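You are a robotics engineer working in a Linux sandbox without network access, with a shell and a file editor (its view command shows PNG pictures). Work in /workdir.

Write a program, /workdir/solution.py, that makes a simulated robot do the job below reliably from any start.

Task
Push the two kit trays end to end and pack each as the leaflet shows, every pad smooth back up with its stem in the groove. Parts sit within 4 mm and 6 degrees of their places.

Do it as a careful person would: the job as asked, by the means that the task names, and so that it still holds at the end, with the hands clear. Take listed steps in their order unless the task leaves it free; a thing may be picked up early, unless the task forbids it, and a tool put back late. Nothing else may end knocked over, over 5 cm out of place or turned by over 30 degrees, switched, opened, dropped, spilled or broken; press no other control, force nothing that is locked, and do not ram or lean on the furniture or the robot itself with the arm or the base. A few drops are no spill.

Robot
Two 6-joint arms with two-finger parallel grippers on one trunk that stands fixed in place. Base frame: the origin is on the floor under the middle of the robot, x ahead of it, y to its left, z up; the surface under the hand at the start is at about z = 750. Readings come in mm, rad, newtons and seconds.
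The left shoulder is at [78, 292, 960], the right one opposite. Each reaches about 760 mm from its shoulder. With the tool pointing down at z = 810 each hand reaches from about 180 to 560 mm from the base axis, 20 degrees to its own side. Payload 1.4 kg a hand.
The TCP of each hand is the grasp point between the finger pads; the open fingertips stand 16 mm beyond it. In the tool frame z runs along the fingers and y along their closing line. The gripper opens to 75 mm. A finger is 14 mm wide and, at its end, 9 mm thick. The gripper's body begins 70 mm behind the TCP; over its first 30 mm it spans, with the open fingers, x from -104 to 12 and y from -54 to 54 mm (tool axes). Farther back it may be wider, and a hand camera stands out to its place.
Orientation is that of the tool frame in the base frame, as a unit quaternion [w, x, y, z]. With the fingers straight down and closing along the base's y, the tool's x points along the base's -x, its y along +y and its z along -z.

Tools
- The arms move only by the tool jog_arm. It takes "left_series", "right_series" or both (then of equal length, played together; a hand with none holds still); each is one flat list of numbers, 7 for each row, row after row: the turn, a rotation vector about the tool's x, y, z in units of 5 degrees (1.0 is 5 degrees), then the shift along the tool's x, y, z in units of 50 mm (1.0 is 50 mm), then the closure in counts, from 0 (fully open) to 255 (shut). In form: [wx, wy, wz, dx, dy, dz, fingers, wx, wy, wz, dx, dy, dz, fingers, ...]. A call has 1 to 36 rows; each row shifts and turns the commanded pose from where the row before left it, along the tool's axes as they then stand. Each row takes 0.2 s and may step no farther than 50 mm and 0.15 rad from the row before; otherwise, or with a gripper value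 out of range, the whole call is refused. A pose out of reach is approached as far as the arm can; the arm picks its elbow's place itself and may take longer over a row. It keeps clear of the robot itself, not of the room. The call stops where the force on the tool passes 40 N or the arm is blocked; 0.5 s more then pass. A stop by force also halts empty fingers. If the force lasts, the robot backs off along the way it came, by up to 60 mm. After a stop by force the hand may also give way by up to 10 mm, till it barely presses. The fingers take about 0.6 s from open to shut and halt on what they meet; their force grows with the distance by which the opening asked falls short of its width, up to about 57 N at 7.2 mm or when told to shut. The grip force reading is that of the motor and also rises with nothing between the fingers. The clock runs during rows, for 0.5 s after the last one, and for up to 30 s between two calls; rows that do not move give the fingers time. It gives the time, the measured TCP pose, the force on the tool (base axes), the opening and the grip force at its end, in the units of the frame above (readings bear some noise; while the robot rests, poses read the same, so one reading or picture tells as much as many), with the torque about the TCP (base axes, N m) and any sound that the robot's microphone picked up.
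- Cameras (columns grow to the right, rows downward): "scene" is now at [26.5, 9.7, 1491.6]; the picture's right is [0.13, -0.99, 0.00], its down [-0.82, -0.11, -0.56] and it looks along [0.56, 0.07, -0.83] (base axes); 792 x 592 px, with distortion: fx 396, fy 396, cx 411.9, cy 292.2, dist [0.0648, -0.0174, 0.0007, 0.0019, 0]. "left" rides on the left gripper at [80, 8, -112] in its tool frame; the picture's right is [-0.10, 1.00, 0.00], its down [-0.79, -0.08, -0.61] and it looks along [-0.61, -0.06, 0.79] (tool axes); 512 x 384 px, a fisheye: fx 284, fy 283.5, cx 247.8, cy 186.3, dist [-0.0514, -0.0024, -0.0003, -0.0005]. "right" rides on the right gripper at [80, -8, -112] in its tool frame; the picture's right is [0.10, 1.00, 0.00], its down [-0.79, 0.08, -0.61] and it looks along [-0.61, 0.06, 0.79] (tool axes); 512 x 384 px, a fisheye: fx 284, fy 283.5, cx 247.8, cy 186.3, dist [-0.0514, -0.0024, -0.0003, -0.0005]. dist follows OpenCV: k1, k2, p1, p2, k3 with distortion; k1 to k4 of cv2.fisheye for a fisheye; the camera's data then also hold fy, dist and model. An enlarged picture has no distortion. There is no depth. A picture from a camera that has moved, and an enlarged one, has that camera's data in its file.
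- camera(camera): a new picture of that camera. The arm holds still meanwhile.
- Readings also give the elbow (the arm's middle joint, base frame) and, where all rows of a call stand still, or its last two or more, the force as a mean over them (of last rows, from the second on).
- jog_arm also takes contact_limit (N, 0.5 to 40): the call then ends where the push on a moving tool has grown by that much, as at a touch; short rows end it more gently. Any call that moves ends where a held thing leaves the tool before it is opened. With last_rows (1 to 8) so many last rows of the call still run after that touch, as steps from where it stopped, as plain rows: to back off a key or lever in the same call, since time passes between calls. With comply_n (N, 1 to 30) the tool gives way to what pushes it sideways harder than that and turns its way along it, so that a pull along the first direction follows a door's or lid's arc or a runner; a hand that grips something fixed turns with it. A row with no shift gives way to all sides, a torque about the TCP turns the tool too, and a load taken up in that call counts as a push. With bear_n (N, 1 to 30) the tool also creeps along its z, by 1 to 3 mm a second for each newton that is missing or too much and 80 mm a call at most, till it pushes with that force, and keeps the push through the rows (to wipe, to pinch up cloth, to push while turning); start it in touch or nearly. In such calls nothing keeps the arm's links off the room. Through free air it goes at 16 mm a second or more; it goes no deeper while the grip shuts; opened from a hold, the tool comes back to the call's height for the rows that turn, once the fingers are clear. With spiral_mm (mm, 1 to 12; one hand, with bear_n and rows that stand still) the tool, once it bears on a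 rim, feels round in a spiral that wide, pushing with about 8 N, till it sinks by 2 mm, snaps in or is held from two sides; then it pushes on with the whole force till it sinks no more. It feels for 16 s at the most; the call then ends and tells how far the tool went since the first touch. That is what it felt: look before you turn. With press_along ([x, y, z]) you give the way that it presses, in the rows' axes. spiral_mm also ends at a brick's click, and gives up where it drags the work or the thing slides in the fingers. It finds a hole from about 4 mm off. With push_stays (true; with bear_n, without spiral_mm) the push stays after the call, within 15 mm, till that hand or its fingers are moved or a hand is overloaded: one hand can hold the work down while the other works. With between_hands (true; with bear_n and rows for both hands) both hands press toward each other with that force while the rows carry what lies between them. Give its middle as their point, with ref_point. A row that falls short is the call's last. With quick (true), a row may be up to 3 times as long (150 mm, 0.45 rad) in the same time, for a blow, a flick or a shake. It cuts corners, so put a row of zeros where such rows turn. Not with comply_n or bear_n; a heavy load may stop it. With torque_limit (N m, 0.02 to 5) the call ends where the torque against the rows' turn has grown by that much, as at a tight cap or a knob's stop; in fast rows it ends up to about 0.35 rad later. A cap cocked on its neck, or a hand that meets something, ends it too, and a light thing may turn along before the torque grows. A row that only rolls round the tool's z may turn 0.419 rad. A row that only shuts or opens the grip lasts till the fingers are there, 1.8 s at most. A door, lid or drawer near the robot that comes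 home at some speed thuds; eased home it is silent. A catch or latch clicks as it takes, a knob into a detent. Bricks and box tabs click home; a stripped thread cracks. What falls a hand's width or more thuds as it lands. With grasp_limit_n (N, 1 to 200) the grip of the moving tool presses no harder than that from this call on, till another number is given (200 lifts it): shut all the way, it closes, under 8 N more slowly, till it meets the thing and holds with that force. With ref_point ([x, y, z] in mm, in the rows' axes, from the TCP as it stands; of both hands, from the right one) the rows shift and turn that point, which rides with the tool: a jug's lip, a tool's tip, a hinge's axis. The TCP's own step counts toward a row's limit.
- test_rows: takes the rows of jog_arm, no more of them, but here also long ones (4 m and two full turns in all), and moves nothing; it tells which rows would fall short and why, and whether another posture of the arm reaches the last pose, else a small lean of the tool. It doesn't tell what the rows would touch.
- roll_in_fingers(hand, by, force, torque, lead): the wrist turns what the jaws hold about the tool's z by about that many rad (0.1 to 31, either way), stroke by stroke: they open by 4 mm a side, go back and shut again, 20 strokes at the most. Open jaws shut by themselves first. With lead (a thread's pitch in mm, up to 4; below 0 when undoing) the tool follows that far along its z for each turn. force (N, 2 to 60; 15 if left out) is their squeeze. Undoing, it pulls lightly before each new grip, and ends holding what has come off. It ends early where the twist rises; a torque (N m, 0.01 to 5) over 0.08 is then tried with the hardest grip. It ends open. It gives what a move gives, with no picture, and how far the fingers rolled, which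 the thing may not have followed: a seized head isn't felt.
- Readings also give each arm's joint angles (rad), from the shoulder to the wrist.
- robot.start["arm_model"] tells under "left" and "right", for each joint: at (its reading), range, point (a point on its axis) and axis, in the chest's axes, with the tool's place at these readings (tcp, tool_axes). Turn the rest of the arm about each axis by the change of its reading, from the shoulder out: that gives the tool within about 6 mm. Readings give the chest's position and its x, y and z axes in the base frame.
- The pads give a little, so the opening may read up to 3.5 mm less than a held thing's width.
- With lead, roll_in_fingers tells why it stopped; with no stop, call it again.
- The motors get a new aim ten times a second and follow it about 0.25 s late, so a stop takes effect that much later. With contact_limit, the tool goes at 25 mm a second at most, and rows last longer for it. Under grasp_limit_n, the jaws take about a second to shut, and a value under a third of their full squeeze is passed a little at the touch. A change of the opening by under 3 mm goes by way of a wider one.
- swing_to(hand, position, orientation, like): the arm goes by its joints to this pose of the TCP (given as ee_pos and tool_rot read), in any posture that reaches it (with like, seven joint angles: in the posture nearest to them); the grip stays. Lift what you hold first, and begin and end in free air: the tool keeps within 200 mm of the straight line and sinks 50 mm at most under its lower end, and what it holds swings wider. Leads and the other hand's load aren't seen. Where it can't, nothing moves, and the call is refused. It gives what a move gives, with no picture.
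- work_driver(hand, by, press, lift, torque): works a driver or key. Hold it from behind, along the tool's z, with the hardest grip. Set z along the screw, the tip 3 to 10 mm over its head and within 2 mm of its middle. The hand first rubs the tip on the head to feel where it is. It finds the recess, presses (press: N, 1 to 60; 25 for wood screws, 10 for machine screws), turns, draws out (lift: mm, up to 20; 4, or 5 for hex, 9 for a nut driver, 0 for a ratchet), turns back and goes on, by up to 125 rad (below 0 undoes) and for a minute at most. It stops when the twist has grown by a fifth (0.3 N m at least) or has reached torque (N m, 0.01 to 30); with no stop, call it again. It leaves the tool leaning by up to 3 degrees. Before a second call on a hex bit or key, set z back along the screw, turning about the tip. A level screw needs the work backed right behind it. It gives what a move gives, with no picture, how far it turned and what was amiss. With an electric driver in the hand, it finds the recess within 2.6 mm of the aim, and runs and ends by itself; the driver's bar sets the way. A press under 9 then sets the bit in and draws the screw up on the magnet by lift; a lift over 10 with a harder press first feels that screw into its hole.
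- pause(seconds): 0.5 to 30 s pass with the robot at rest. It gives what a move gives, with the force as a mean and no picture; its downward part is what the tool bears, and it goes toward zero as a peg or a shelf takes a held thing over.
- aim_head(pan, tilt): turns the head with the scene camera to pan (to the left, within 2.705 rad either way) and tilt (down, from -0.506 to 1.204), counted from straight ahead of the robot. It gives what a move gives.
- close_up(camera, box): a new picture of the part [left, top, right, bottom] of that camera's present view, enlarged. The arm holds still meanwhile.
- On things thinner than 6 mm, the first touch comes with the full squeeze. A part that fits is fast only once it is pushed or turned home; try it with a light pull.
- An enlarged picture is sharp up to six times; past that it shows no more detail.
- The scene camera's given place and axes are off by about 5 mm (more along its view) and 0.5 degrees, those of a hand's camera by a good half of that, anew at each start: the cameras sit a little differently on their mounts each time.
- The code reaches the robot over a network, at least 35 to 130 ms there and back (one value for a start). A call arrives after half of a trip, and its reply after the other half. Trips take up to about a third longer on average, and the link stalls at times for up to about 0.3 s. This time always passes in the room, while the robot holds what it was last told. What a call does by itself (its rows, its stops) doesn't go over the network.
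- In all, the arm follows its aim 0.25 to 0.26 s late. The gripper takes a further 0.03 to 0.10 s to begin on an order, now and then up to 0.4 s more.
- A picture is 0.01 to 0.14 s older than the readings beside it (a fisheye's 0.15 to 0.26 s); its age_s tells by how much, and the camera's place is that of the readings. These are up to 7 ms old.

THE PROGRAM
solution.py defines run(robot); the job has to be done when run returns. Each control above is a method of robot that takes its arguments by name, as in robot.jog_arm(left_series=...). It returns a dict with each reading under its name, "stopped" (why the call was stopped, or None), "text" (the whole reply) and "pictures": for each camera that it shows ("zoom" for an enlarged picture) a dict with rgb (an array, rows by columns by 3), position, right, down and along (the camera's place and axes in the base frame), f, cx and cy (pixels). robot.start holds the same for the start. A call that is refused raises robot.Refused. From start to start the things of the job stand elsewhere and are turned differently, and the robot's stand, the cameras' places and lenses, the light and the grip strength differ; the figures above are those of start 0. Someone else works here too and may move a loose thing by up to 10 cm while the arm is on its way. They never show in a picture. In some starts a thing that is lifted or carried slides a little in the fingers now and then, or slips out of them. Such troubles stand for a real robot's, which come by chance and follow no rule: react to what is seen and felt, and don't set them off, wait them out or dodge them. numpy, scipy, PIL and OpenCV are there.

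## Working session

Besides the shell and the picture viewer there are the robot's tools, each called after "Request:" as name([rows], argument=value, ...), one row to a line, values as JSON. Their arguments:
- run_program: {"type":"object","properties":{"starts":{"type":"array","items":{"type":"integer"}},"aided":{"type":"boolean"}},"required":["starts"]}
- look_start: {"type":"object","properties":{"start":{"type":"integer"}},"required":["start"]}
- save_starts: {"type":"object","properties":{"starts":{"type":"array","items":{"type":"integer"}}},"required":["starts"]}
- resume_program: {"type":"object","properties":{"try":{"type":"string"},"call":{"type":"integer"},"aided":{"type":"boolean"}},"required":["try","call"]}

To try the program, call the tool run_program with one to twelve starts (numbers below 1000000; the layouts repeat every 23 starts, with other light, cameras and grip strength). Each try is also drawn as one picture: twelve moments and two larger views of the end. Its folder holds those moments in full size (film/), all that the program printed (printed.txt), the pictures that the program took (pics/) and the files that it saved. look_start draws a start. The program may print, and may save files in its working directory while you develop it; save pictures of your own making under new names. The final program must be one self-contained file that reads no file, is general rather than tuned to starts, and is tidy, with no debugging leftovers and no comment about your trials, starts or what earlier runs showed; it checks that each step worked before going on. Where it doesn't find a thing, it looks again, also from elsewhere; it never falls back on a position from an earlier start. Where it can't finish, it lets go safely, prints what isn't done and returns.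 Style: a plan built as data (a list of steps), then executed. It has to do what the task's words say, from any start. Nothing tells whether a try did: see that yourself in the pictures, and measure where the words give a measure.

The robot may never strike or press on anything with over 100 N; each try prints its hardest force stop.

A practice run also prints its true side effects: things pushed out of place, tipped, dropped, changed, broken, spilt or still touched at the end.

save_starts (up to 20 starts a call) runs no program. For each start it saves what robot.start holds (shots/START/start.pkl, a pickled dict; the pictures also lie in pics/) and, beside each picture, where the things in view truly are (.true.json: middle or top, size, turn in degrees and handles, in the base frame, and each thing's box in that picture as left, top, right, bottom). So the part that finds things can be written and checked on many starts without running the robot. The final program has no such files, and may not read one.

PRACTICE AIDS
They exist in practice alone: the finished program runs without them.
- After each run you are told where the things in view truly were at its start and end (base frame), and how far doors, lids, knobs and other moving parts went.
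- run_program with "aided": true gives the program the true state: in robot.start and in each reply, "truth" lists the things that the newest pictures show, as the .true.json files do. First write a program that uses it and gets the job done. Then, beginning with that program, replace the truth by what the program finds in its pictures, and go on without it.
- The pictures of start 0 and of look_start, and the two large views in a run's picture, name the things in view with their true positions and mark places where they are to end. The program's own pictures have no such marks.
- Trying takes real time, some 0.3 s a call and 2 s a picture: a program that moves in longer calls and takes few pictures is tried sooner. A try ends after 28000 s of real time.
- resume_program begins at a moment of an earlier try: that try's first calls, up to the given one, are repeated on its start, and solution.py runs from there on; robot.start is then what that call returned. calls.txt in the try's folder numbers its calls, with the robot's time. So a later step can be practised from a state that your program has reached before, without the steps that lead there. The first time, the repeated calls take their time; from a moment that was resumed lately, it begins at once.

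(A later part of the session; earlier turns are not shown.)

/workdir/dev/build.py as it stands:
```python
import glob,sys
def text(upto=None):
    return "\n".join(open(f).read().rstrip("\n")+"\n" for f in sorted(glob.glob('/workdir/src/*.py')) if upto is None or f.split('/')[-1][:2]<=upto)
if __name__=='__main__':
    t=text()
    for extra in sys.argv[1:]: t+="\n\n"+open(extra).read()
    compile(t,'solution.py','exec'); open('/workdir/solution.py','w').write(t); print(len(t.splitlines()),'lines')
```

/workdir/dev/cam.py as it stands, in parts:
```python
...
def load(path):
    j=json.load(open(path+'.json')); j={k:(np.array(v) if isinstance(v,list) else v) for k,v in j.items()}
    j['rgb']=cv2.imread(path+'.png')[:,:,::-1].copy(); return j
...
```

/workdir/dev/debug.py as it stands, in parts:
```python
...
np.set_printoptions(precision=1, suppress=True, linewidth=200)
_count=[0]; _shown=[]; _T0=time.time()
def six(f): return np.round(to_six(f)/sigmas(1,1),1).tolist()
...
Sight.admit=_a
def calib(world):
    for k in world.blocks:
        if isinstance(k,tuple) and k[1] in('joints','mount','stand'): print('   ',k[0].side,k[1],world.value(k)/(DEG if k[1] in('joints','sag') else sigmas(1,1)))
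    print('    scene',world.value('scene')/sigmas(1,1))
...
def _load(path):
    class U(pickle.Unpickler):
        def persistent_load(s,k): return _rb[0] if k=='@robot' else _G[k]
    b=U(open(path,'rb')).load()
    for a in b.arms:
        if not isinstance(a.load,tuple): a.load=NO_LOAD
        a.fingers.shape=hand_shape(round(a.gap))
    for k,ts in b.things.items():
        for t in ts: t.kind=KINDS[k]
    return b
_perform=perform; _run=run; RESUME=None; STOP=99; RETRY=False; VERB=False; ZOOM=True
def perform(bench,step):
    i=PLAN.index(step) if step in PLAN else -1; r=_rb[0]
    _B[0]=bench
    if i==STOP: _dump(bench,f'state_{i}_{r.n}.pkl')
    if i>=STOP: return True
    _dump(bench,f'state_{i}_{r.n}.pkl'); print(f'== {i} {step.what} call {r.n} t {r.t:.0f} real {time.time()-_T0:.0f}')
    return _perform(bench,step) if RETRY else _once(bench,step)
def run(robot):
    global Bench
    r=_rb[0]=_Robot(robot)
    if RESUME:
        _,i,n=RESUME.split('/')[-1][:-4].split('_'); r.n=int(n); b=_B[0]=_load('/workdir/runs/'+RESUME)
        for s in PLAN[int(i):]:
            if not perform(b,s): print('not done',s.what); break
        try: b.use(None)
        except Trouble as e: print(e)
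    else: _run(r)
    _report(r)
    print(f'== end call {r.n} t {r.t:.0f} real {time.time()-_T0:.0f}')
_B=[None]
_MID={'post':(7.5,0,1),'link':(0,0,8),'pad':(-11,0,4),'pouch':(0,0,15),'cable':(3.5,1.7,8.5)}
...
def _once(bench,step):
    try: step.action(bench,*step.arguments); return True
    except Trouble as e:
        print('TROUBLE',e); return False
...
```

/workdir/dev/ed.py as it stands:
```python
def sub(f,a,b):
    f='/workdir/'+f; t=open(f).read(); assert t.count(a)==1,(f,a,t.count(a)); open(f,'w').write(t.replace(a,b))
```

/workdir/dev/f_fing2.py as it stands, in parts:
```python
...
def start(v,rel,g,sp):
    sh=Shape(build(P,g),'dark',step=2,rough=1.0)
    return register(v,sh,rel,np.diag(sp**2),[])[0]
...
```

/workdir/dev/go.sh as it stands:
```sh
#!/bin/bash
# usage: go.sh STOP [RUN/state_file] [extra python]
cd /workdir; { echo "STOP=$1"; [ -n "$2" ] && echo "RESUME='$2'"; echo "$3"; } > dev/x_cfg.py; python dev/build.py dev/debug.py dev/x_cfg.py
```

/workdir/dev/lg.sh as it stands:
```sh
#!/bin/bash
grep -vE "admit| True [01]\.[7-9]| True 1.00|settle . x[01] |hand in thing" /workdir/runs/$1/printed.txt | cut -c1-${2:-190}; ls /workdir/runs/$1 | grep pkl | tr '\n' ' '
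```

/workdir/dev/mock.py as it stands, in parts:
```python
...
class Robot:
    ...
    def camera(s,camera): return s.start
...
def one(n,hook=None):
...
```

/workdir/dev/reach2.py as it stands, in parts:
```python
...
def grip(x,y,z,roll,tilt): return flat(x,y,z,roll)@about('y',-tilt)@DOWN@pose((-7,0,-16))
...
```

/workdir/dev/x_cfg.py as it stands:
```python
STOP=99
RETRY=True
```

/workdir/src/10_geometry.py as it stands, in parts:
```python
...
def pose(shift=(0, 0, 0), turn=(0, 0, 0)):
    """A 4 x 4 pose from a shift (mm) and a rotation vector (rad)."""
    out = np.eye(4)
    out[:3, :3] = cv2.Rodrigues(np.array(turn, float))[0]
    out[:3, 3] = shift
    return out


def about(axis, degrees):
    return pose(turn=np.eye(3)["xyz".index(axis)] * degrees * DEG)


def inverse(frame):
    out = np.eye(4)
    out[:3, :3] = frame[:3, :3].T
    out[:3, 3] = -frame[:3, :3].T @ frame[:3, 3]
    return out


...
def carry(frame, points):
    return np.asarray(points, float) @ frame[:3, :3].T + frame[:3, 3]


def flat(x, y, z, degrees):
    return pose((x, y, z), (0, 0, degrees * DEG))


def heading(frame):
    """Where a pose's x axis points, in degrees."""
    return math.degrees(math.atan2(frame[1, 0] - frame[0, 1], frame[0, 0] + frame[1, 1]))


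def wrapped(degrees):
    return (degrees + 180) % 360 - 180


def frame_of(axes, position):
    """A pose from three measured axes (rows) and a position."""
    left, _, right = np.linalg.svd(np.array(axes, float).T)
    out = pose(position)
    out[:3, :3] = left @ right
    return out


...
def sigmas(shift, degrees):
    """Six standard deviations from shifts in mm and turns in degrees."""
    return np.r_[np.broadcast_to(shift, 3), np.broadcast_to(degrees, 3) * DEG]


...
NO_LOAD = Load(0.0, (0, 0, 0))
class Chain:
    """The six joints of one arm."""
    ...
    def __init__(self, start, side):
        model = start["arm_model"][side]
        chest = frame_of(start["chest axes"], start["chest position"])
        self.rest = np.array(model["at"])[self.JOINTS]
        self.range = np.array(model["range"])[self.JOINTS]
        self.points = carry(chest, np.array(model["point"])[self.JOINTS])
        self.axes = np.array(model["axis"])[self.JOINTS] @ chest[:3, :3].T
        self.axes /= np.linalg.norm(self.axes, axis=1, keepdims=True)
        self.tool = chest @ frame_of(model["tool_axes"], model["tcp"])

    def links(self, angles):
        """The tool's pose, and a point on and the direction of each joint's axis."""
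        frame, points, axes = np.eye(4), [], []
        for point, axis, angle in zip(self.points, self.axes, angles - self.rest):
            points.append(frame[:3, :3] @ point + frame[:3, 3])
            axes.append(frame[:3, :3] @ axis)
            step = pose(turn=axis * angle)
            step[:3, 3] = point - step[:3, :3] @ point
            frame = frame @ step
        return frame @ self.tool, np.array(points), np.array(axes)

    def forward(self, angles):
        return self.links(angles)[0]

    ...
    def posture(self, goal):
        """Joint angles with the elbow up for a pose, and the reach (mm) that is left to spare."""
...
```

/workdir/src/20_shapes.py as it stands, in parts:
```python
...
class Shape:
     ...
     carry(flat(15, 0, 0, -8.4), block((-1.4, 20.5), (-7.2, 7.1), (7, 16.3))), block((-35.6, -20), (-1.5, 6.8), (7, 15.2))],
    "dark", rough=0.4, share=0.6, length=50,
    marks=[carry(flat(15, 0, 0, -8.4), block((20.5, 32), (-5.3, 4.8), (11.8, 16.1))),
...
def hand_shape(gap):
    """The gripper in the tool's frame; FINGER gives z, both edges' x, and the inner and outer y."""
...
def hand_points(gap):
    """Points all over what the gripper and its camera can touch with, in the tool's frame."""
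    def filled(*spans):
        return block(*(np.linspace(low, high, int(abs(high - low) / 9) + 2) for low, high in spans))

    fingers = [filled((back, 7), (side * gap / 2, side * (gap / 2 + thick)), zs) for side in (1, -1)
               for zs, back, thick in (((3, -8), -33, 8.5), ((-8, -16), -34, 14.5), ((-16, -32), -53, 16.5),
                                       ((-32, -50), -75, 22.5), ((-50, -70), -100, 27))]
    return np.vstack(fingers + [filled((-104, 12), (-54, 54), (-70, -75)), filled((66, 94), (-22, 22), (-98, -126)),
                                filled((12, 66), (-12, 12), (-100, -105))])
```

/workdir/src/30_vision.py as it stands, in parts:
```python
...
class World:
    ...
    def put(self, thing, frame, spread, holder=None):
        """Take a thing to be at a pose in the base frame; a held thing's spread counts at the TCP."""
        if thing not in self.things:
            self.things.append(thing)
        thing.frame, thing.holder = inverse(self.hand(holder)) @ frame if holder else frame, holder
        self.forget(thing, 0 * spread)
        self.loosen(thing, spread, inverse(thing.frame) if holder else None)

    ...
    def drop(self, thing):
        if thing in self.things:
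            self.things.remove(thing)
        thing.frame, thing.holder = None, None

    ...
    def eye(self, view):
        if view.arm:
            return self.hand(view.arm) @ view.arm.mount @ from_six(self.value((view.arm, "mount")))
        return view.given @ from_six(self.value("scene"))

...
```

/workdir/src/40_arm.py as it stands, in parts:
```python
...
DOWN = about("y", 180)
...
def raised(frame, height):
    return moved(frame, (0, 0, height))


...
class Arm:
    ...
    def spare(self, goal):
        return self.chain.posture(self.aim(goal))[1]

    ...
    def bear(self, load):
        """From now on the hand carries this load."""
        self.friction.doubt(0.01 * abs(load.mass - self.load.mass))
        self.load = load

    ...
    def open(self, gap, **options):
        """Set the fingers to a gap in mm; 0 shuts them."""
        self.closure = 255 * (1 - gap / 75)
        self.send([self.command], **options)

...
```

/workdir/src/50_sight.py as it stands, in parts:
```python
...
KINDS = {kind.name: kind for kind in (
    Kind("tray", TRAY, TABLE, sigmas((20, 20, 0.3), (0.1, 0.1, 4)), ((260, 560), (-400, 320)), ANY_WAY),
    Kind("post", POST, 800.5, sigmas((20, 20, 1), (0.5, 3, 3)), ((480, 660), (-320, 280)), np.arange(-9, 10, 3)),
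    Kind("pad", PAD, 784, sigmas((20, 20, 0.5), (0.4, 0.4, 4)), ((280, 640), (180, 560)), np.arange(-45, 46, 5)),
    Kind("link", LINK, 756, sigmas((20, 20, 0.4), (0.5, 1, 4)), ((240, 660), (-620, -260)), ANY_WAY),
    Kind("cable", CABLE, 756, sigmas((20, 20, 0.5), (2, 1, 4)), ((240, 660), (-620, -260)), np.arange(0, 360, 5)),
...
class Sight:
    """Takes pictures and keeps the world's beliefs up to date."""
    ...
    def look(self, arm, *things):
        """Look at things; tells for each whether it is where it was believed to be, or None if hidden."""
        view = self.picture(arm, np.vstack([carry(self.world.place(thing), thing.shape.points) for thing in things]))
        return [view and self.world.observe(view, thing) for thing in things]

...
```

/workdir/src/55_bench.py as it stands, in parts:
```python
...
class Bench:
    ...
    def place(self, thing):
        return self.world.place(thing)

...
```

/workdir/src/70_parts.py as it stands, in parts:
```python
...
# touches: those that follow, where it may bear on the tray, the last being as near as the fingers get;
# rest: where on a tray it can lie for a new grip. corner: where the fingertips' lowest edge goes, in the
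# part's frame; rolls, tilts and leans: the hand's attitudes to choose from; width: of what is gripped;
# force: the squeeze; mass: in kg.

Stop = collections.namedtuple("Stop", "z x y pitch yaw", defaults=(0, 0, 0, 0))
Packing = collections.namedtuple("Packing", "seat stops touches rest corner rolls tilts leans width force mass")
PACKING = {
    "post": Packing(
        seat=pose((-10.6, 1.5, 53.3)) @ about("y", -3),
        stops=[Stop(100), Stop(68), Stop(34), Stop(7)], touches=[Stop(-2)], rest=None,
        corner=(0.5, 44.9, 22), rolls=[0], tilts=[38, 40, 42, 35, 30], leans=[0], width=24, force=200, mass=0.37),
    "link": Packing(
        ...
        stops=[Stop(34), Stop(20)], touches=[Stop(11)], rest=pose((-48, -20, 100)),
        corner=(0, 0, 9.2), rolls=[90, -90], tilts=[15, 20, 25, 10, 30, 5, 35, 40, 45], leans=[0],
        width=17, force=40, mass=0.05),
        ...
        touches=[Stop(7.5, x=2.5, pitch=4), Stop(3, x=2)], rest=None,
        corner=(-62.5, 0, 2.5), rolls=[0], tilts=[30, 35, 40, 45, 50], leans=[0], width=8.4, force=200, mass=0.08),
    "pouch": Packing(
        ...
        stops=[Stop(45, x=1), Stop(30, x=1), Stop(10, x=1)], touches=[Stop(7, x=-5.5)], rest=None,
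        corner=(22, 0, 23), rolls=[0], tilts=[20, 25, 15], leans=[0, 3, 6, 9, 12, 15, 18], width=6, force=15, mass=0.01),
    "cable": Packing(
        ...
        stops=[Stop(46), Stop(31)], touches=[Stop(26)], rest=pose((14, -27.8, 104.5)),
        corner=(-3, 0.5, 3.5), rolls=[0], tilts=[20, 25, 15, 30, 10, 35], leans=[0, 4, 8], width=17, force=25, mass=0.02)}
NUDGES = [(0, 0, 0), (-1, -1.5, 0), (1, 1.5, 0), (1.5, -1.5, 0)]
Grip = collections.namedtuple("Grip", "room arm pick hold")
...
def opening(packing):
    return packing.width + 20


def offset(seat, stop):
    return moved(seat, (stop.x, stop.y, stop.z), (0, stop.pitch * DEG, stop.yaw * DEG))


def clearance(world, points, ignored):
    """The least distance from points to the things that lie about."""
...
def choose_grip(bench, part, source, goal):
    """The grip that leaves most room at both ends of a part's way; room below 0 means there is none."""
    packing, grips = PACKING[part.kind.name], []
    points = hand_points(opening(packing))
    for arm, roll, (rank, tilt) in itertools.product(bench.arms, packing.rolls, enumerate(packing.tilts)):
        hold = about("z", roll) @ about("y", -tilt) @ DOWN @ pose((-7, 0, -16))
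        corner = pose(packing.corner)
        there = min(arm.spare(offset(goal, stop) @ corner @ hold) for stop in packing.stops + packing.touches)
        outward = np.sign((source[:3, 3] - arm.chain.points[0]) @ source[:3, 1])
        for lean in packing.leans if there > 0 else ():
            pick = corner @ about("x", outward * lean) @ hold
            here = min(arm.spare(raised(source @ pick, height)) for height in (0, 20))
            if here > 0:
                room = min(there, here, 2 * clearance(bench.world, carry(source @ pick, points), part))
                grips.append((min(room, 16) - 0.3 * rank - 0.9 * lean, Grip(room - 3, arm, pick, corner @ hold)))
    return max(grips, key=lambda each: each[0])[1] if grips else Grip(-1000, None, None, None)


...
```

```bash
cd /workdir/dev && python - <<'E'
from ed import sub
sub('src/10_geometry.py','''        frame, points, axes = np.eye(4), [], []
        for point, axis, angle in zip(self.points, self.axes, angles - self.rest):
            points.append(frame[:3, :3] @ point + frame[:3, 3])
            axes.append(frame[:3, :3] @ axis)
            step = pose(turn=axis * angle)
            step[:3, 3] = point - step[:3, :3] @ point
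            frame = frame @ step
        return frame @ self.tool, np.array(points), np.array(axes)
''','''        turn = (angles - self.rest)[:, None, None]
        steps = np.eye(4) + np.sin(turn) * self.twists + (1 - np.cos(turn)) * (self.twists @ self.twists)
        frames = np.array(list(itertools.accumulate(steps, np.matmul)))
        points, axes = (np.einsum("nij,nj->ni", frames[:, :3, :3], each) for each in (self.points, self.axes))
        return frames[-1] @ self.tool, points + frames[:, :3, 3], axes
''')
sub('src/10_geometry.py','''        self.tool = chest @ frame_of(model["tool_axes"], model["tcp"])
''','''        self.tool = chest @ frame_of(model["tool_axes"], model["tcp"])
        self.twists = np.zeros((6, 4, 4))
        self.twists[:, :3, :3] = np.cross(np.eye(3), self.axes[:, None])
        self.twists[:, :3, 3] = np.cross(self.points, self.axes)
''')
sub('dev/debug.py',"""        a.fingers.shape=hand_shape(round(a.gap))
""","""        a.fingers.shape=hand_shape(round(a.gap)); a.chain=Chain(_rb[0].start,a.side) if not hasattr(a.chain,'twists') and 'arm_model' in _rb[0].start else a.chain
        c=a.chain; c.twists=np.zeros((6,4,4)); c.twists[:,:3,:3]=np.cross(np.eye(3),c.axes[:,None]); c.twists[:,:3,3]=np.cross(c.points,c.axes)
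""")
sub('dev/debug.py',"; a.chain=Chain(_rb[0].start,a.side) if not hasattr(a.chain,'twists') and 'arm_model' in _rb[0].start else a.chain","")
sub('dev/S.py',"        if not isinstance(a.load,tuple): a.load=NO_LOAD\n","        if not isinstance(a.load,tuple): a.load=NO_LOAD\n        c=a.chain; c.twists=np.zeros((6,4,4)); c.twists[:,:3,:3]=np.cross(np.eye(3),c.axes[:,None]); c.twists[:,:3,3]=np.cross(c.points,c.axes)\n")
E
python -c "
from S import *
st=pickle.load(open('/workdir/shots/3/start.pkl','rb')); c=Chain(st,'left'); print(c.forward(np.array(st['left_joint angles'])[c.JOINTS])[:3,3],st['left_ee_pos'], c.forward(c.posture(flat(400,100,850,20)@DOWN)[0])[:3,3])"
export OMP_NUM_THREADS=1; time (python mock.py $(seq 0 11) > /tmp/m1 2>&1 & python mock.py $(seq 12 22) > /tmp/m2 2>&1; wait); cat /tmp/m1 /tmp/m2 | sed 's/calls.*rows [0-9]*//; s/p p/pp/g' | cut -c1-250 | head -50
```

```text
[ 258.28   84.37 1022.75] [258.2, 84.5, 1022.8] [400.04  99.85 849.61]
0  pp pp pp ppost:l23/35 
   FAIL pack a post into the right tray: there is no grip that takes post 2 to tray 1 @pack:179
 link:r6/27 link:r37/12 pad:l97/30 pad:l24/30 pouch:r13/25 pouch:r15/20 cable:r22/15 cable:l17/35 cable:r3/20
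1  pp pp post:l15/38 post:r15/38 link:r8/20 link:r16/12 pad:l90/30 pad:l22/30 pouch:r37/20 pouch:r14/25 cable:r18/30 cable:l32/20 cable:r53/20
2  pp pp pp post:l23/38 post:r23/38 link:r14/12 link:r13/12 link:r44/12 pad:l43/30 
   FAIL pack a pad into the right tray: there is no grip that takes pad 1 to tray 1 @pack:179
 pouch:r20/25 pouch:r11/25 cable:r22/20 cable:l32/20 cable:r72/20
3  path short left -6 at [441.  83. 915.] pp pp pp post:l15/38 post:r17/38 link:r14/8 link:r13/24 link:r32/12 pad:l39/30 pad:l24/45 pouch:r20/25 pouch:r11/25 cable:r16/30 cable:l32/20 cable:r39/20
4  pp pp pp post:l15/38 post:r15/38 link:r20/24 link:l35/12 link:r39/12 pad:l29/30 pad:l17/30 pouch:r16/20 pouch:r11/25 cable:r22/20 cable:l9/35 cable:r22/25
5  pp pp ppost:l15/38 post:r23/38 link:r11/8 link:r16/12 pad:l46/30 pad:l21/30 pouch:r37/20 pouch:r13/20 cable:r22/20 cable:l32/20 cable:r97/20
6  pp pp pp ppost:l15/38 post:r23/38 link:r17/20 link:r27/12 pad:l72/30 pad:l14/35 pouch:r37/20 pouch:r15/25 cable:r12/10 cable:l13/35 cable:r68/20
7  pp pp ppost:l15/38 post:r23/38 link:r9/4 link:r27/12 link:r14/12 pad:l60/30 pad:l23/30 pouch:r35/20 pouch:r23/20 cable:r32/20 cable:l32/20 cable:r31/20
8  pp pp pp post:l15/38 post:r17/38 link:r19/16 link:r15/12 pad:l42/30 pad:l19/35 pouch:r20/20 pouch:r16/25 cable:r22/20 cable:l19/35 cable:r79/20
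9  pp pp pp post:l23/35 post:r23/35 link:r15/24 link:r34/12 pad:l97/30 pad:l37/30 pouch:r37/20 pouch:r13/25 cable:r22/15 cable:l18/30 cable:r24/15
10  pp pp ppost:l15/38 post:r15/38 link:r4/31 link:r49/12 pad:l44/30 pad:l15/30 pouch:r14/20 pouch:r20/20 cable:r22/15 cable:l20/35 cable:r5/20
11  pp pp ppost:l23/38 post:r23/38 link:r13/12 link:r44/12 pad:l44/30 pad:l11/50 pouch:r17/20 pouch:r15/25 cable:r21/20 cable:l32/20 cable:r66/20
12  pp pp post:l15/38 post:r15/38 link:r3/4 link:l29/12 link:r15/8 pad:l58/30 pad:l40/30 pouch:r37/20 pouch:r43/20 cable:r16/20 cable:l32/20 cable:r87/20
13  pp pp pp post:l15/38 post:r23/38 link:r17/8 link:l14/24 link:r34/12 pad:l88/30 pad:l20/45 pouch:r22/25 pouch:r13/25 cable:r24/35 cable:l32/20 cable:r27/20
14  pp pp pp post:l15/38 post:r23/38 link:r13/24 link:r32/12 pad:l73/30 pad:l42/30 pouch:r30/20 pouch:r11/25 cable:r22/20 cable:l23/30 cable:r39/20
15  pp pp pp post:l15/38 post:r15/38 link:r16/4 link:l35/12 link:r15/4 pad:l65/30 pad:l56/30 pouch:r37/20 pouch:r46/20 cable:r28/20 cable:l16/20 cable:r76/20
16  pp pp ppost:l15/38 post:r15/38 link:r10/31 link:r51/12 pad:l97/30 pad:l14/30 pouch:r17/20 pouch:r22/20 cable:r22/20 cable:l20/35 cable:r15/35
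17  pp pp ppost:l15/38 post:r15/38 link:r10/31 link:r51/12 pad:l97/30 pad:l14/30 pouch:r17/20 pouch:r22/20 cable:r22/20 cable:l20/35 cable:r22/25
18  pp path short right -4 at [443. -55. 915.] pp pp ppost:l23/35 
   FAIL pack a post into the right tray: there is no grip that takes post 2 to tray 1 @pack:179
 link:r17/35 link:r14/12 pad:l97/30 pad:l15/30 pouch:r15/20 pouch:r21/20 cable:r4/10 cable:l21/35 cable:r7/35
19  pp pp pp post:l15/38 post:r15/38 link:r20/24 link:l35/12 link:r40/12 pad:l97/30 pad:l22/35 pouch:r11/25 pouch:r14/20 cable:r22/20 cable:l18/35 cable:r26/25
20  pp pp post:l15/38 post:r15/38 link:r10/20 link:r15/12 pad:l54/30 pad:l22/30 pouch:r37/20 pouch:r16/20 cable:r18/30 cable:l32/20 cable:r52/20
21  pp pp pp ppost:l15/38 post:r15/38 link:r20/31 link:r18/12 pad:l97/30 pad:l23/30 pouch:r22/20 pouch:r14/20 cable:r22/20 cable:l16/35 cable:r19/20
22  pp pp ppost:l15/38 post:r23/38 link:r13/8 link:l14/24 link:r35/12 pad:l41/30 pad:l19/45 pouch:r14/20 path short right -4 at [ 573. -492.  896.] pouch:r13/25 cable:r24/35 cable:l32/20 cable:r24/20
real	1m58.134s
user	3m45.557s
sys	0m0.725s
```

```bash
cd /workdir/dev && cat > m_why.py <<'E'
from mock import *
import mock
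def why(b,kind,idx,tilts,rolls=(0,)):
    P=PACKING[kind]; goal=b.place(b.trays[idx])@P.seat; pts=hand_points(opening(P)); print('tray',six(b.place(b.trays[idx])))
    for part in b.things[kind]:
        if part in b.packed: continue
        src=b.place(part); print('src',six(src))
        for arm in b.arms:
            row=[]
            for tilt in tilts:
                h=pose(P.corner)@about('y',-tilt)@DOWN@pose((-7,0,-16))
                row.append(f"{tilt}:{min(arm.spare(raised(src@h,z)) for z in (0,20)):.0f}/{min(arm.spare(offset(goal,s)@h) for s in P.stops+P.touches):.0f}/{2*clearance(b.world,carry(src@h,pts),part):.0f}")
            print(' ',arm.side,' '.join(row))
class Done(Exception): pass
for n,i,kind in ((0,4,'post'),(18,4,'post'),(2,8,'pad'),(11,8,'pad')):
    def hook(b,k):
        if k==i: why(b,kind,0,range(30,66,5)); raise Done
    try: one(n,hook)
    except Done: pass
E
python m_why.py
```

```text
tray [422.1, -88.1, 750.0, 0.0, 0.0, -0.9]
src [610.5, -45.0, 800.5, 0.0, 0.0, 0.0]
  right 30:-34/114/49 35:-14/132/26 40:6/149/2 45:25/167/-3 50:43/175/-8 55:61/160/-9 60:77/148/-12 65:92/136/-30
  left 30:-34/61/49 35:-14/78/26 40:6/94/2 45:25/110/-3 50:43/126/-8 55:61/143/-9 60:77/138/-12 65:92/126/-30
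tray [436.5, -88.1, 750.0, 0.0, 0.0, 0.0]
src [610.5, -46.0, 800.5, 0.0, 0.0, 0.0]
  right 30:-33/107/49 35:-14/125/26 40:6/143/2 45:25/162/-3 50:43/180/-4 55:61/166/-10 60:77/152/-12 65:92/141/-30
  left 30:-34/53/49 35:-15/69/26 40:5/85/2 45:24/102/-3 50:42/118/-4 55:60/135/-10 60:76/140/-12 65:91/127/-30
tray [390.3, -159.5, 750.0, 0.0, 0.0, 0.5]
src [385.0, 271.6, 784.0, 0.0, 0.0, 25.0]
  right 30:-16/137/0 35:1/119/1 40:18/102/2 45:35/84/2 50:50/67/2 55:65/51/2 60:79/34/6 65:92/19/7
  left 30:97/-22/0 35:84/-12/1 40:71/-2/2 45:58/8/2 50:47/17/2 55:37/27/2 60:28/36/6 65:20/46/7
tray [387.5, -167.9, 750.0, 0.0, 0.0, -0.6]
src [519.0, 251.4, 784.0, 0.0, 0.0, -3.0]
  right 30:-110/132/34 35:-99/115/34 40:-88/98/35 45:-77/80/35 50:-66/63/36 55:-56/47/36 60:-46/30/37 65:-36/15/37
  left 30:187/-26/34 35:165/-16/34 40:145/-6/35 45:126/4/35 50:109/14/36 55:93/24/36 60:79/33/37 65:64/43/37
```

```bash
cd /workdir/dev && python - <<'E'
from ed import sub
f='src/70_parts.py'
sub(f,'''# rest: where on a tray it can lie for a new grip. corner: where the fingertips' lowest edge goes, in the
# part's frame; rolls, tilts and leans: the hand's attitudes to choose from; width: of what is gripped;
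# force: the squeeze; mass: in kg.
''','''# rest: where on a tray it can lie for a new grip; holds: the ways to hold it, best first; leans: how far
# the hand may lean sideways as it takes it; width: of what is gripped; force: the squeeze; mass: in kg.

def holds(corner, tilts, rolls=(0,)):
    """Poses of the hand with the fingertips' lowest edge at a point of a part."""
    return [pose(corner) @ about("z", roll) @ about("y", -tilt) @ DOWN @ pose((-7, 0, -16)) for tilt in tilts for roll in rolls]

''')
sub(f,"rest corner rolls tilts leans","rest holds leans")
sub(f,"corner=(0.5, 44.9, 22), rolls=[0], tilts=[38, 40, 42, 35, 30], leans=[0], width=24,","holds=holds((0.5, 44.9, 22), (38, 40, 35, 30)) + holds((-5, 44.9, 25), (38, 40, 42, 44)), leans=[0],\n        width=24,")
sub(f,"corner=(0, 0, 9.2), rolls=[90, -90], tilts=[15, 20, 25, 10, 30, 5, 35, 40, 45], leans=[0],","holds=holds((0, 0, 9.2), (15, 20, 25, 10, 30, 5, 35, 40, 45), (90, -90)), leans=[0],")
sub(f,"corner=(-62.5, 0, 2.5), rolls=[0], tilts=[30, 35, 40, 45, 50], leans=[0], width=8.4,","holds=holds((-62.5, 0, 2.5), (30, 35, 40, 45, 50)) + holds((-65, 0, 2.5), (24, 18)), leans=[0],\n        width=8.4,")
sub(f,"corner=(22, 0, 23), rolls=[0], tilts=[20, 25, 15], leans","holds=holds((22, 0, 23), (20, 25, 15)), leans")
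sub(f,"corner=(-3, 0.5, 3.5), rolls=[0], tilts=[20, 25, 15, 30, 10, 35], leans","holds=holds((-3, 0.5, 3.5), (20, 25, 15, 30, 10, 35)), leans")
sub(f,'''    for arm, roll, (rank, tilt) in itertools.product(bench.arms, packing.rolls, enumerate(packing.tilts)):
        hold = about("z", roll) @ about("y", -tilt) @ DOWN @ pose((-7, 0, -16))
        corner = pose(packing.corner)
        there = min(arm.spare(offset(goal, stop) @ corner @ hold) for stop in packing.stops + packing.touches)
''','''    for arm, (rank, hold) in itertools.product(bench.arms, enumerate(packing.holds)):
        there = min(arm.spare(offset(goal, stop) @ hold) for stop in (packing.stops[0], packing.touches[-1]))
        corner = pose(carry(hold, (7, 0, 16)))
''')
sub(f,'pick = corner @ about("x", outward * lean) @ hold','pick = corner @ about("x", outward * lean) @ inverse(corner) @ hold')
sub(f,"room = min(there, here, 2 * clearance(bench.world, carry(source @ pick, points), part))\n                grips.append((min(room, 16) - 0.3 * rank - 0.9 * lean, Grip(room - 3, arm, pick, corner @ hold)))",
"room = min(there - 3, here - 3, 2 * clearance(bench.world, carry(source @ pick, points), part))\n                grips.append((min(room, 13) - 2 * rank / len(packing.holds) - 0.9 * lean, Grip(room, arm, pick, hold)))")
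sub('src/20_shapes.py',"filled((66, 94), (-22, 22), (-98, -126))","filled((68, 92), (-20, 20), (-100, -124))")
# harness: log to a file, truth fallback, go on after failures
sub('dev/debug.py',"_count=[0];","""import builtins
_log=open('log.txt','w',buffering=1)
def print(*a,**k): builtins.print(*a,file=_log)
def say(*a): print(*a); builtins.print(*a)
_count=[0];""")
sub('dev/debug.py',"    return _perform(bench,step) if RETRY else _once(bench,step)","""    ok=_perform(bench,step) if RETRY else _once(bench,step)
    if not ok: say('FAILED',step.what)
    if not ok and GOON and i>2:
        ps=[p for p in bench.things[step.arguments[0]] if p not in bench.packed]
        for p in sorted(ps,key=lambda p:(not p.holder,p.frame is not None))[:1]:
            if p.holder: p.holder.bear(NO_LOAD); p.holder.open(75)
            bench.world.drop(p); bench.packed[p]=None
        return True
    return ok""")
sub('dev/debug.py',"RETRY=False;","RETRY=False; GOON=False; FIX=False;")
sub('dev/debug.py',"def calib(world):","""_find=Sight.find
_NAME={'tray':'kit tray','post':'kit post','link':'kit link arm','pad':'kit charging pad','pouch':'kit screw pouch','cable':'kit cable bundle'}
def _true(kind,t):
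    f=flat(*t['centre'],t['yaw']+(90 if kind in('tray','link','pad') else 0))@pose(-np.array(_MID.get(kind,(0,0,51)),float)); f[2,3]=KINDS[kind].height; return f
def _f(self,things,*a,**k):
    lost=_find(self,things,*a,**k); kind=things[0].kind
    if FIX and not _B[0].row:
        _rb[0].camera(camera='scene'); T=[_true(kind.name,t) for t in _rb[0].truth if t['name']==_NAME[kind.name]]
        for th in things:
            if th in lost: continue
            f=self.world.place(th); g=min(T,key=lambda g:np.linalg.norm((g-f)[:3,3])); d=np.linalg.norm((g-f)[:3,3]); h=wrapped(heading(g)-heading(f))
            if d>22 or abs(h)>8: say(f'VISION wrong {th.name} {d:.0f} {h:.0f}'); self.world.drop(th); lost.append(th)
        for th in lost[:]:
            for g in T:
                if all(o.shape is not th.shape or np.linalg.norm((self.world.place(o)-g)[:3,3])>22 for o in self.world.things):
                    self.world.put(th,g,sigmas((5,5,.5),(.5,.5,1))); r=self.look(None,th); say('VISION fixed',th.name,r); lost.remove(th); break
    return lost
Sight.find=_f
def calib(world):""")
sub('dev/debug.py',"    print(f'== end call","    say(f'== end call")
E
sed -i 's#runs/$1/printed.txt#runs/$1/log.txt#' lg.sh
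export OMP_NUM_THREADS=1; (python mock.py 0 2 11 > /tmp/m1 2>&1 & python mock.py 18 10 12 > /tmp/m2 2>&1; wait); cat /tmp/m1 /tmp/m2 | sed 's/calls.*rows [0-9]*//; s/p p/pp/g' | cut -c1-250 | head -20
```

```text
0  pp pp pp ppost:l17/38 post:l6/40 link:r6/27 link:r37/12 pad:l100/30 pad:l24/30 pouch:r13/25 pouch:r15/20 cable:r25/15 cable:l17/35 cable:r6/20
2  pp pp pp post:l31/38 post:r31/38 link:r15/12 link:r13/12 link:r44/12 pad:l46/30 pad:r2/40 pouch:r20/25 pouch:r11/25 cable:r25/20 cable:l35/20 cable:r72/20
11  pp pp ppost:l31/38 post:r31/38 link:r13/12 link:r44/12 pad:l47/30 pad:l11/50 pouch:r17/20 pouch:r15/25 cable:r24/20 cable:l35/20 cable:r66/20
18  pp path short right -4 at [443. -55. 915.] pp pp ppost:l17/38 post:r7/40 link:r20/35 link:r17/12 pad:l100/30 pad:l15/30 pouch:r15/20 pouch:r21/20 cable:r12/10 cable:l21/35 cable:r16/35
10  pp pp ppost:l23/38 post:r21/38 link:r4/31 link:r49/12 pad:l47/30 pad:l15/30 pouch:r14/20 pouch:r20/20 cable:r18/20 cable:l20/35 cable:r5/20
12  pp pp post:l23/38 post:r23/38 link:r3/4 link:l29/12 link:r15/8 pad:l58/30 pad:l40/30 pouch:r40/20 pouch:r43/20 cable:r16/20 cable:l35/20 cable:r87/20
```

```bash
cd /workdir; sed -i 's/"dark", rough=0.4, share=0.6, length=50,/"dark", rough=0.4, share=0.5, length=50,/' src/20_shapes.py; dev/go.sh 99 "" "RETRY=True; GOON=True; FIX=True"
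```

```text
1645 lines
```

Request:
run_program(starts=[0,1,3,5,6,9,17,18], aided=true)

```text
start 0: the program ran to its end; ended at 1113 s after 775 calls; force stops 0; side effects: kit cable1 on the floor; picture: runs/039_start0/film.png
truly, at the start (base frame, mm): kit post middle [618.0, 200.0, 804.0], turned 0.0 degrees; kit link arm middle [371.0, -351.0, 764.0], turned -83.0 degrees; kit charging pad middle [406.0, 475.0, 788.0], turned -90.0 degrees; kit screw pouch middle [575.0, -334.0, 771.0], turned -85.0 degrees; kit cable bundle middle [469.0, -343.0, 764.0], turned -87.0 degrees; kit tray middle [437.0, -79.0, 801.0], turned -82.0 degrees; kit post middle [618.0, -45.0, 804.0], turned 0.0 degrees; kit link arm middle [419.0, -347.0, 764.0], turned -86.0 degrees; kit charging pad middle [551.0, 469.0, 788.0], turned -95.0 degrees; kit screw pouch middle [625.0, -329.0, 771.0], turned -85.0 degrees; kit cable bundle middle [525.0, -338.0, 764.0], turned -84.0 degrees; kit tray middle [408.0, 230.0, 801.0], turned -94.0 degrees; small parts board middle [491.0, -341.0, 759.0], turned -85.0 degrees; pad rest middle [479.0, 472.0, 767.0], turned -93.0 degrees; post rest middle [608.0, 75.0, 775.0], turned -90.0 degrees
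truly, at the end (base frame, mm): kit post middle [429.0, 151.0, 805.0], turned -1.0 degrees; kit link arm middle [474.0, -126.0, 832.0], turned -91.0 degrees; kit charging pad middle [433.0, 126.0, 849.0], turned -90.0 degrees; kit screw pouch middle [400.0, 71.0, 833.0], turned -1.0 degrees; kit cable bundle middle [236.0, -562.0, 8.0], turned -44.0 degrees; kit tray middle [430.0, -84.0, 801.0], turned -91.0 degrees; kit post middle [427.0, -79.0, 806.0], turned 179.0 degrees; kit link arm middle [472.0, 109.0, 832.0], turned -91.0 degrees; kit charging pad middle [436.0, -111.0, 853.0], turned -91.0 degrees; kit screw pouch middle [401.0, -159.0, 836.0], turned -1.0 degrees; kit cable bundle middle [448.0, 4.0, 828.0], turned -1.0 degrees; kit tray middle [428.0, 152.0, 801.0], turned -91.0 degrees; pad rest middle [479.0, 472.0, 767.0], turned -93.0 degrees; small parts board middle [489.0, -341.0, 759.0], turned -85.0 degrees
FAILED pack a cable into the left tray
== end call 775 t 1112 real 1609

start 1: the program ran to its end; ended at 641 s after 441 calls; force stops 0; side effects: none; picture: runs/039_start1/film.png
truly, at the start (base frame, mm): kit post middle [568.0, 100.0, 804.0], turned 0.0 degrees; kit link arm middle [322.0, -417.0, 764.0], turned -90.0 degrees; kit charging pad middle [402.0, 349.0, 788.0], turned -89.0 degrees; kit screw pouch middle [526.0, -425.0, 771.0], turned -92.0 degrees; kit cable bundle middle [419.0, -421.0, 764.0], turned -94.0 degrees; kit tray middle [401.0, -200.0, 801.0], turned -80.0 degrees; kit post middle [568.0, -145.0, 804.0], turned 0.0 degrees; kit link arm middle [370.0, -419.0, 764.0], turned -93.0 degrees; kit charging pad middle [547.0, 343.0, 788.0], turned -94.0 degrees; kit screw pouch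 middle [576.0, -427.0, 771.0], turned -92.0 degrees; kit cable bundle middle [475.0, -423.0, 764.0], turned -91.0 degrees; kit tray middle [388.0, 130.0, 801.0], turned -90.0 degrees; small parts board middle [441.0, -422.0, 759.0], turned -92.0 degrees; post rest middle [558.0, -25.0, 775.0], turned -90.0 degrees; pad rest middle [475.0, 346.0, 767.0], turned -92.0 degrees
truly, at the end (base frame, mm): kit post middle [390.0, 130.0, 805.0], turned 0.0 degrees; kit link arm middle [434.0, -143.0, 832.0], turned -90.0 degrees; kit charging pad middle [395.0, 102.0, 849.0], turned -88.0 degrees; kit screw pouch middle [364.0, 54.0, 833.0], turned 0.0 degrees; kit cable bundle middle [408.0, 218.0, 828.0], turned 1.0 degrees; kit tray middle [389.0, -105.0, 801.0], turned -90.0 degrees; kit post middle [389.0, -102.0, 805.0], turned 0.0 degrees; kit link arm middle [436.0, 89.0, 832.0], turned -90.0 degrees; kit charging pad middle [395.0, -133.0, 849.0], turned -90.0 degrees; kit screw pouch middle [362.0, -183.0, 833.0], turned 0.0 degrees; kit cable bundle middle [406.0, -17.0, 828.0], turned 2.0 degrees; kit tray middle [391.0, 130.0, 801.0], turned -90.0 degrees; small parts board middle [442.0, -422.0, 759.0], turned -92.0 degrees; pad rest middle [475.0, 346.0, 767.0], turned -92.0 degrees
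== end call 441 t 640 real 892

start 3: the program ran to its end; ended at 90 s after 75 calls; force stops 0; side effects: none; picture: runs/039_start3/film.png
truly, at the start (base frame, mm): kit post middle [618.0, 49.0, 804.0], turned 0.0 degrees; kit link arm middle [389.0, -448.0, 764.0], turned -79.0 degrees; kit charging pad middle [432.0, 312.0, 788.0], turned -83.0 degrees; kit screw pouch middle [591.0, -417.0, 771.0], turned -81.0 degrees; kit cable bundle middle [486.0, -434.0, 764.0], turned -83.0 degrees; kit tray middle [462.0, -165.0, 801.0], turned -86.0 degrees; kit post middle [618.0, -196.0, 804.0], turned 0.0 degrees; kit link arm middle [436.0, -441.0, 764.0], turned -82.0 degrees; kit charging pad middle [576.0, 322.0, 788.0], turned -88.0 degrees; kit screw pouch middle [641.0, -410.0, 771.0], turned -81.0 degrees; kit cable bundle middle [541.0, -425.0, 764.0], turned -80.0 degrees; kit tray middle [423.0, 99.0, 801.0], turned 88.0 degrees; small parts board middle [507.0, -430.0, 759.0], turned -81.0 degrees; post rest middle [608.0, -75.0, 775.0], turned -90.0 degrees; pad rest middle [505.0, 317.0, 767.0], turned -86.0 degrees
truly, at the end (base frame, mm): kit post middle [618.0, 49.0, 804.0], turned 0.0 degrees; kit link arm middle [389.0, -448.0, 764.0], turned -79.0 degrees; kit charging pad middle [432.0, 312.0, 788.0], turned -83.0 degrees; kit screw pouch middle [591.0, -417.0, 771.0], turned -81.0 degrees; kit cable bundle middle [486.0, -434.0, 764.0], turned -83.0 degrees; kit tray middle [462.0, -165.0, 801.0], turned -86.0 degrees; kit post middle [618.0, -196.0, 804.0], turned 0.0 degrees; kit link arm middle [436.0, -441.0, 764.0], turned -82.0 degrees; kit charging pad middle [576.0, 322.0, 788.0], turned -88.0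 degrees; kit screw pouch middle [641.0, -410.0, 771.0], turned -81.0 degrees; kit cable bundle middle [541.0, -425.0, 764.0], turned -80.0 degrees; kit tray middle [491.0, 105.0, 801.0], turned 89.0 degrees; small parts board middle [507.0, -430.0, 759.0], turned -81.0 degrees
FAILED turn the trays the same way round
== end call 75 t 74 real 195

start 5: the program ran to its end; ended at 680 s after 470 calls; force stops 0; side effects: none; picture: runs/039_start5/film.png
truly, at the start (base frame, mm): kit post middle [518.0, 49.0, 804.0], turned 0.0 degrees; kit link arm middle [287.0, -462.0, 764.0], turned -93.0 degrees; kit charging pad middle [333.0, 330.0, 788.0], turned -97.0 degrees; kit screw pouch middle [491.0, -481.0, 771.0], turned -95.0 degrees; kit cable bundle middle [384.0, -471.0, 764.0], turned -97.0 degrees; kit tray middle [324.0, -230.0, 801.0], turned -82.0 degrees; kit post middle [518.0, -196.0, 804.0], turned 0.0 degrees; kit link arm middle [335.0, -466.0, 764.0], turned -96.0 degrees; kit charging pad middle [477.0, 306.0, 788.0], turned -102.0 degrees; kit screw pouch middle [541.0, -485.0, 771.0], turned -95.0 degrees; kit cable bundle middle [440.0, -476.0, 764.0], turned -94.0 degrees; kit tray middle [338.0, 80.0, 801.0], turned -90.0 degrees; post rest middle [508.0, -75.0, 775.0], turned -90.0 degrees; pad rest middle [406.0, 318.0, 767.0], turned -100.0 degrees; leaflet middle [669.0, -59.0, 1017.0], turned -89.0 degrees; small parts board middle [406.0, -473.0, 759.0], turned -95.0 degrees
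truly, at the end (base frame, mm): kit post middle [334.0, 109.0, 805.0], turned -3.0 degrees; kit link arm middle [374.0, -171.0, 832.0], turned -91.0 degrees; kit charging pad middle [333.0, 330.0, 788.0], turned -97.0 degrees; kit screw pouch middle [306.0, 31.0, 835.0], turned -3.0 degrees; kit cable bundle middle [348.0, 81.0, 841.0], turned -2.0 degrees; kit tray middle [330.0, -130.0, 801.0], turned -92.0 degrees; kit post middle [329.0, -128.0, 805.0], turned -2.0 degrees; kit link arm middle [379.0, 62.0, 832.0], turned -93.0 degrees; kit charging pad middle [477.0, 306.0, 788.0], turned -102.0 degrees; kit screw pouch middle [541.0, -485.0, 771.0], turned -95.0 degrees; kit cable bundle middle [349.0, -44.0, 828.0], turned 2.0 degrees; kit tray middle [336.0, 107.0, 801.0], turned -93.0 degrees; small parts board middle [406.0, -473.0, 759.0], turned -95.0 degrees; pad rest middle [406.0, 318.0, 767.0], turned -100.0 degrees
VISION fixed pouch 2 [True]
FAILED pack a pad into the left tray
FAILED pack a pad into the right tray
FAILED pack a pouch into the right tray
FAILED pack a cable into the left tray
== end call 470 t 679 real 934

start 6: the program ran to its end; ended at 729 s after 505 calls; force stops 0; side effects: none; picture: runs/039_start6/film.png
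truly, at the start (base frame, mm): kit post middle [568.0, 50.0, 804.0], turned 0.0 degrees; kit link arm middle [322.0, -461.0, 764.0], turned 85.0 degrees; kit charging pad middle [392.0, 323.0, 788.0], turned -86.0 degrees; kit screw pouch middle [525.0, -441.0, 771.0], turned -88.0 degrees; kit cable bundle middle [423.0, -429.0, 764.0], turned 94.0 degrees; kit tray middle [393.0, -209.0, 801.0], turned -81.0 degrees; kit post middle [568.0, -195.0, 804.0], turned 0.0 degrees; kit link arm middle [368.0, -446.0, 764.0], turned -89.0 degrees; kit charging pad middle [537.0, 327.0, 788.0], turned -91.0 degrees; kit screw pouch middle [575.0, -439.0, 771.0], turned -88.0 degrees; kit cable bundle middle [474.0, -443.0, 764.0], turned -87.0 degrees; kit tray middle [385.0, 94.0, 801.0], turned -102.0 degrees; small parts board middle [440.0, -444.0, 759.0], turned -88.0 degrees; pad rest middle [465.0, 325.0, 767.0], turned -89.0 degrees; post rest middle [558.0, -75.0, 775.0], turned -90.0 degrees
truly, at the end (base frame, mm): kit post middle [387.0, 112.0, 805.0], turned -3.0 degrees; kit link arm middle [431.0, 65.0, 832.0], turned -92.0 degrees; kit charging pad middle [392.0, 84.0, 849.0], turned -92.0 degrees; kit screw pouch middle [359.0, 33.0, 835.0], turned -4.0 degrees; kit cable bundle middle [408.0, 199.0, 827.0], turned -2.0 degrees; kit tray middle [381.0, -131.0, 801.0], turned -93.0 degrees; kit post middle [382.0, -128.0, 805.0], turned -3.0 degrees; kit link arm middle [424.0, -174.0, 832.0], turned -93.0 degrees; kit charging pad middle [385.0, -158.0, 849.0], turned -93.0 degrees; kit screw pouch middle [351.0, -206.0, 833.0], turned -3.0 degrees; kit cable bundle middle [399.0, -46.0, 828.0], turned -1.0 degrees; kit tray middle [388.0, 112.0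, 801.0], turned -92.0 degrees; small parts board middle [440.0, -444.0, 759.0], turned -88.0 degrees; pad rest middle [465.0, 325.0, 767.0], turned -89.0 degrees
VISION fixed pouch 2 [True]
== end call 505 t 728 real 1032

start 9: the program ran to its end; ended at 712 s after 502 calls; force stops 0; side effects: none; picture: runs/039_start9/film.png
truly, at the start (base frame, mm): kit post middle [568.0, 199.0, 804.0], turned 0.0 degrees; kit link arm middle [319.0, -352.0, 764.0], turned -84.0 degrees; kit charging pad middle [379.0, 477.0, 788.0], turned -82.0 degrees; kit screw pouch middle [524.0, -338.0, 771.0], turned -86.0 degrees; kit cable bundle middle [417.0, -345.0, 764.0], turned -88.0 degrees; kit tray middle [371.0, -44.0, 801.0], turned -105.0 degrees; kit post middle [568.0, -46.0, 804.0], turned 0.0 degrees; kit link arm middle [367.0, -348.0, 764.0], turned -87.0 degrees; kit charging pad middle [524.0, 490.0, 788.0], turned -87.0 degrees; kit screw pouch middle [574.0, -335.0, 771.0], turned -86.0 degrees; kit cable bundle middle [473.0, -342.0, 764.0], turned -85.0 degrees; kit tray middle [388.0, 230.0, 801.0], turned -90.0 degrees; small parts board middle [439.0, -344.0, 759.0], turned -86.0 degrees; pad rest middle [452.0, 483.0, 767.0], turned -85.0 degrees; post rest middle [558.0, 75.0, 775.0], turned -90.0 degrees; leaflet middle [715.0, 80.0, 1017.0], turned -90.0 degrees
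truly, at the end (base frame, mm): kit post middle [389.0, 153.0, 805.0], turned 1.0 degrees; kit link arm middle [445.0, -123.0, 832.0], turned -87.0 degrees; kit charging pad middle [396.0, 124.0, 849.0], turned -89.0 degrees; kit screw pouch middle [367.0, 71.0, 835.0], turned 2.0 degrees; kit cable bundle middle [397.0, 243.0, 838.0], turned 1.0 degrees; kit tray middle [397.0, -83.0, 801.0], turned -87.0 degrees; kit post middle [395.0, -81.0, 805.0], turned 3.0 degrees; kit link arm middle [436.0, 112.0, 832.0], turned -88.0 degrees; kit charging pad middle [403.0, -110.0, 849.0], turned -87.0 degrees; kit screw pouch middle [373.0, -163.0, 834.0], turned 3.0 degrees; kit cable bundle middle [407.0, 5.0, 828.0], turned 7.0 degrees; kit tray middle [390.0, 153.0, 801.0], turned -88.0 degrees; pad rest middle [452.0, 483.0, 767.0], turned -85.0 degrees; small parts board middle [439.0, -344.0, 759.0], turned -86.0 degrees
== end call 502 t 712 real 1008

start 17: the program ran to its end; ended at 697 s after 471 calls; force stops 0; side effects: none; picture: runs/039_start17/film.png
truly, at the start (base frame, mm): kit post middle [618.0, 149.0, 804.0], turned 0.0 degrees; kit link arm middle [388.0, -355.0, 764.0], turned -88.0 degrees; kit charging pad middle [436.0, 418.0, 788.0], turned -96.0 degrees; kit screw pouch middle [593.0, -355.0, 771.0], turned -90.0 degrees; kit cable bundle middle [486.0, -355.0, 764.0], turned -92.0 degrees; kit tray middle [426.0, -117.0, 801.0], turned -85.0 degrees; kit post middle [618.0, -96.0, 804.0], turned 0.0 degrees; kit link arm middle [436.0, -355.0, 764.0], turned -91.0 degrees; kit charging pad middle [580.0, 396.0, 788.0], turned -101.0 degrees; kit screw pouch middle [643.0, -355.0, 771.0], turned -90.0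 degrees; kit cable bundle middle [553.0, -365.0, 764.0], turned -97.0 degrees; kit tray middle [438.0, 180.0, 801.0], turned -90.0 degrees; small parts board middle [508.0, -355.0, 759.0], turned -90.0 degrees; pad rest middle [509.0, 407.0, 767.0], turned -99.0 degrees; post rest middle [608.0, 25.0, 775.0], turned -90.0 degrees
truly, at the end (base frame, mm): kit post middle [436.0, 151.0, 805.0], turned 1.0 degrees; kit link arm middle [486.0, -128.0, 832.0], turned -90.0 degrees; kit charging pad middle [441.0, 123.0, 849.0], turned -88.0 degrees; kit screw pouch middle [411.0, 73.0, 834.0], turned 1.0 degrees; kit cable bundle middle [452.0, 238.0, 828.0], turned 1.0 degrees; kit tray middle [441.0, -85.0, 801.0], turned -89.0 degrees; kit post middle [441.0, -82.0, 805.0], turned 0.0 degrees; kit link arm middle [481.0, 109.0, 832.0], turned -89.0 degrees; kit charging pad middle [448.0, -113.0, 852.0], turned -89.0 degrees; kit screw pouch middle [414.0, -165.0, 833.0], turned 1.0 degrees; kit cable bundle middle [457.0, -1.0, 828.0], turned 5.0 degrees; kit tray middle [437.0, 150.0, 801.0], turned -89.0 degrees; pad rest middle [509.0, 407.0, 767.0], turned -99.0 degrees; small parts board middle [508.0, -355.0, 759.0], turned -90.0 degrees
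== end call 471 t 696 real 1017

start 18: the program ran to its end; ended at 330 s after 139 calls; force stops 0; side effects: none; picture: runs/039_start18/film.png
truly, at the start (base frame, mm): kit post middle [618.0, 199.0, 804.0], turned 0.0 degrees; kit link arm middle [376.0, -300.0, 764.0], turned -91.0 degrees; kit charging pad middle [418.0, 419.0, 788.0], turned -87.0 degrees; kit screw pouch middle [581.0, -310.0, 771.0], turned -93.0 degrees; kit cable bundle middle [474.0, -305.0, 764.0], turned -95.0 degrees; kit tray middle [438.0, -61.0, 801.0], turned 73.0 degrees; kit post middle [618.0, -46.0, 804.0], turned 0.0 degrees; kit link arm middle [424.0, -302.0, 764.0], turned -94.0 degrees; kit charging pad middle [563.0, 419.0, 788.0], turned -92.0 degrees; kit screw pouch middle [631.0, -313.0, 771.0], turned -93.0 degrees; kit cable bundle middle [530.0, -308.0, 764.0], turned -92.0 degrees; kit tray middle [438.0, 230.0, 801.0], turned -90.0 degrees; small parts board middle [496.0, -306.0, 759.0], turned -93.0 degrees; pad rest middle [491.0, 419.0, 767.0], turned -90.0 degrees; post rest middle [608.0, 75.0, 775.0], turned -90.0 degrees
truly, at the end (base frame, mm): kit post middle [618.0, 199.0, 804.0], turned 0.0 degrees; kit link arm middle [376.0, -300.0, 764.0], turned -91.0 degrees; kit charging pad middle [418.0, 419.0, 788.0], turned -87.0 degrees; kit screw pouch middle [581.0, -310.0, 771.0], turned -93.0 degrees; kit cable bundle middle [474.0, -305.0, 764.0], turned -95.0 degrees; kit tray middle [427.0, -64.0, 801.0], turned 39.0 degrees; kit post middle [618.0, -46.0, 804.0], turned 0.0 degrees; kit link arm middle [424.0, -302.0, 764.0], turned -94.0 degrees; kit charging pad middle [563.0, 419.0, 788.0], turned -92.0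 degrees; kit screw pouch middle [631.0, -313.0, 771.0], turned -93.0 degrees; kit cable bundle middle [530.0, -308.0, 764.0], turned -92.0 degrees; kit tray middle [438.0, 230.0, 801.0], turned -90.0 degrees; pad rest middle [491.0, 419.0, 767.0], turned -90.0 degrees
FAILED turn the trays the same way round
== end call 139 t 330 real 357
```

```bash
cd /workdir; ls runs | tail -8
```

```text
039_start0
039_start1
039_start17
039_start18
039_start3
039_start5
039_start6
039_start9
```

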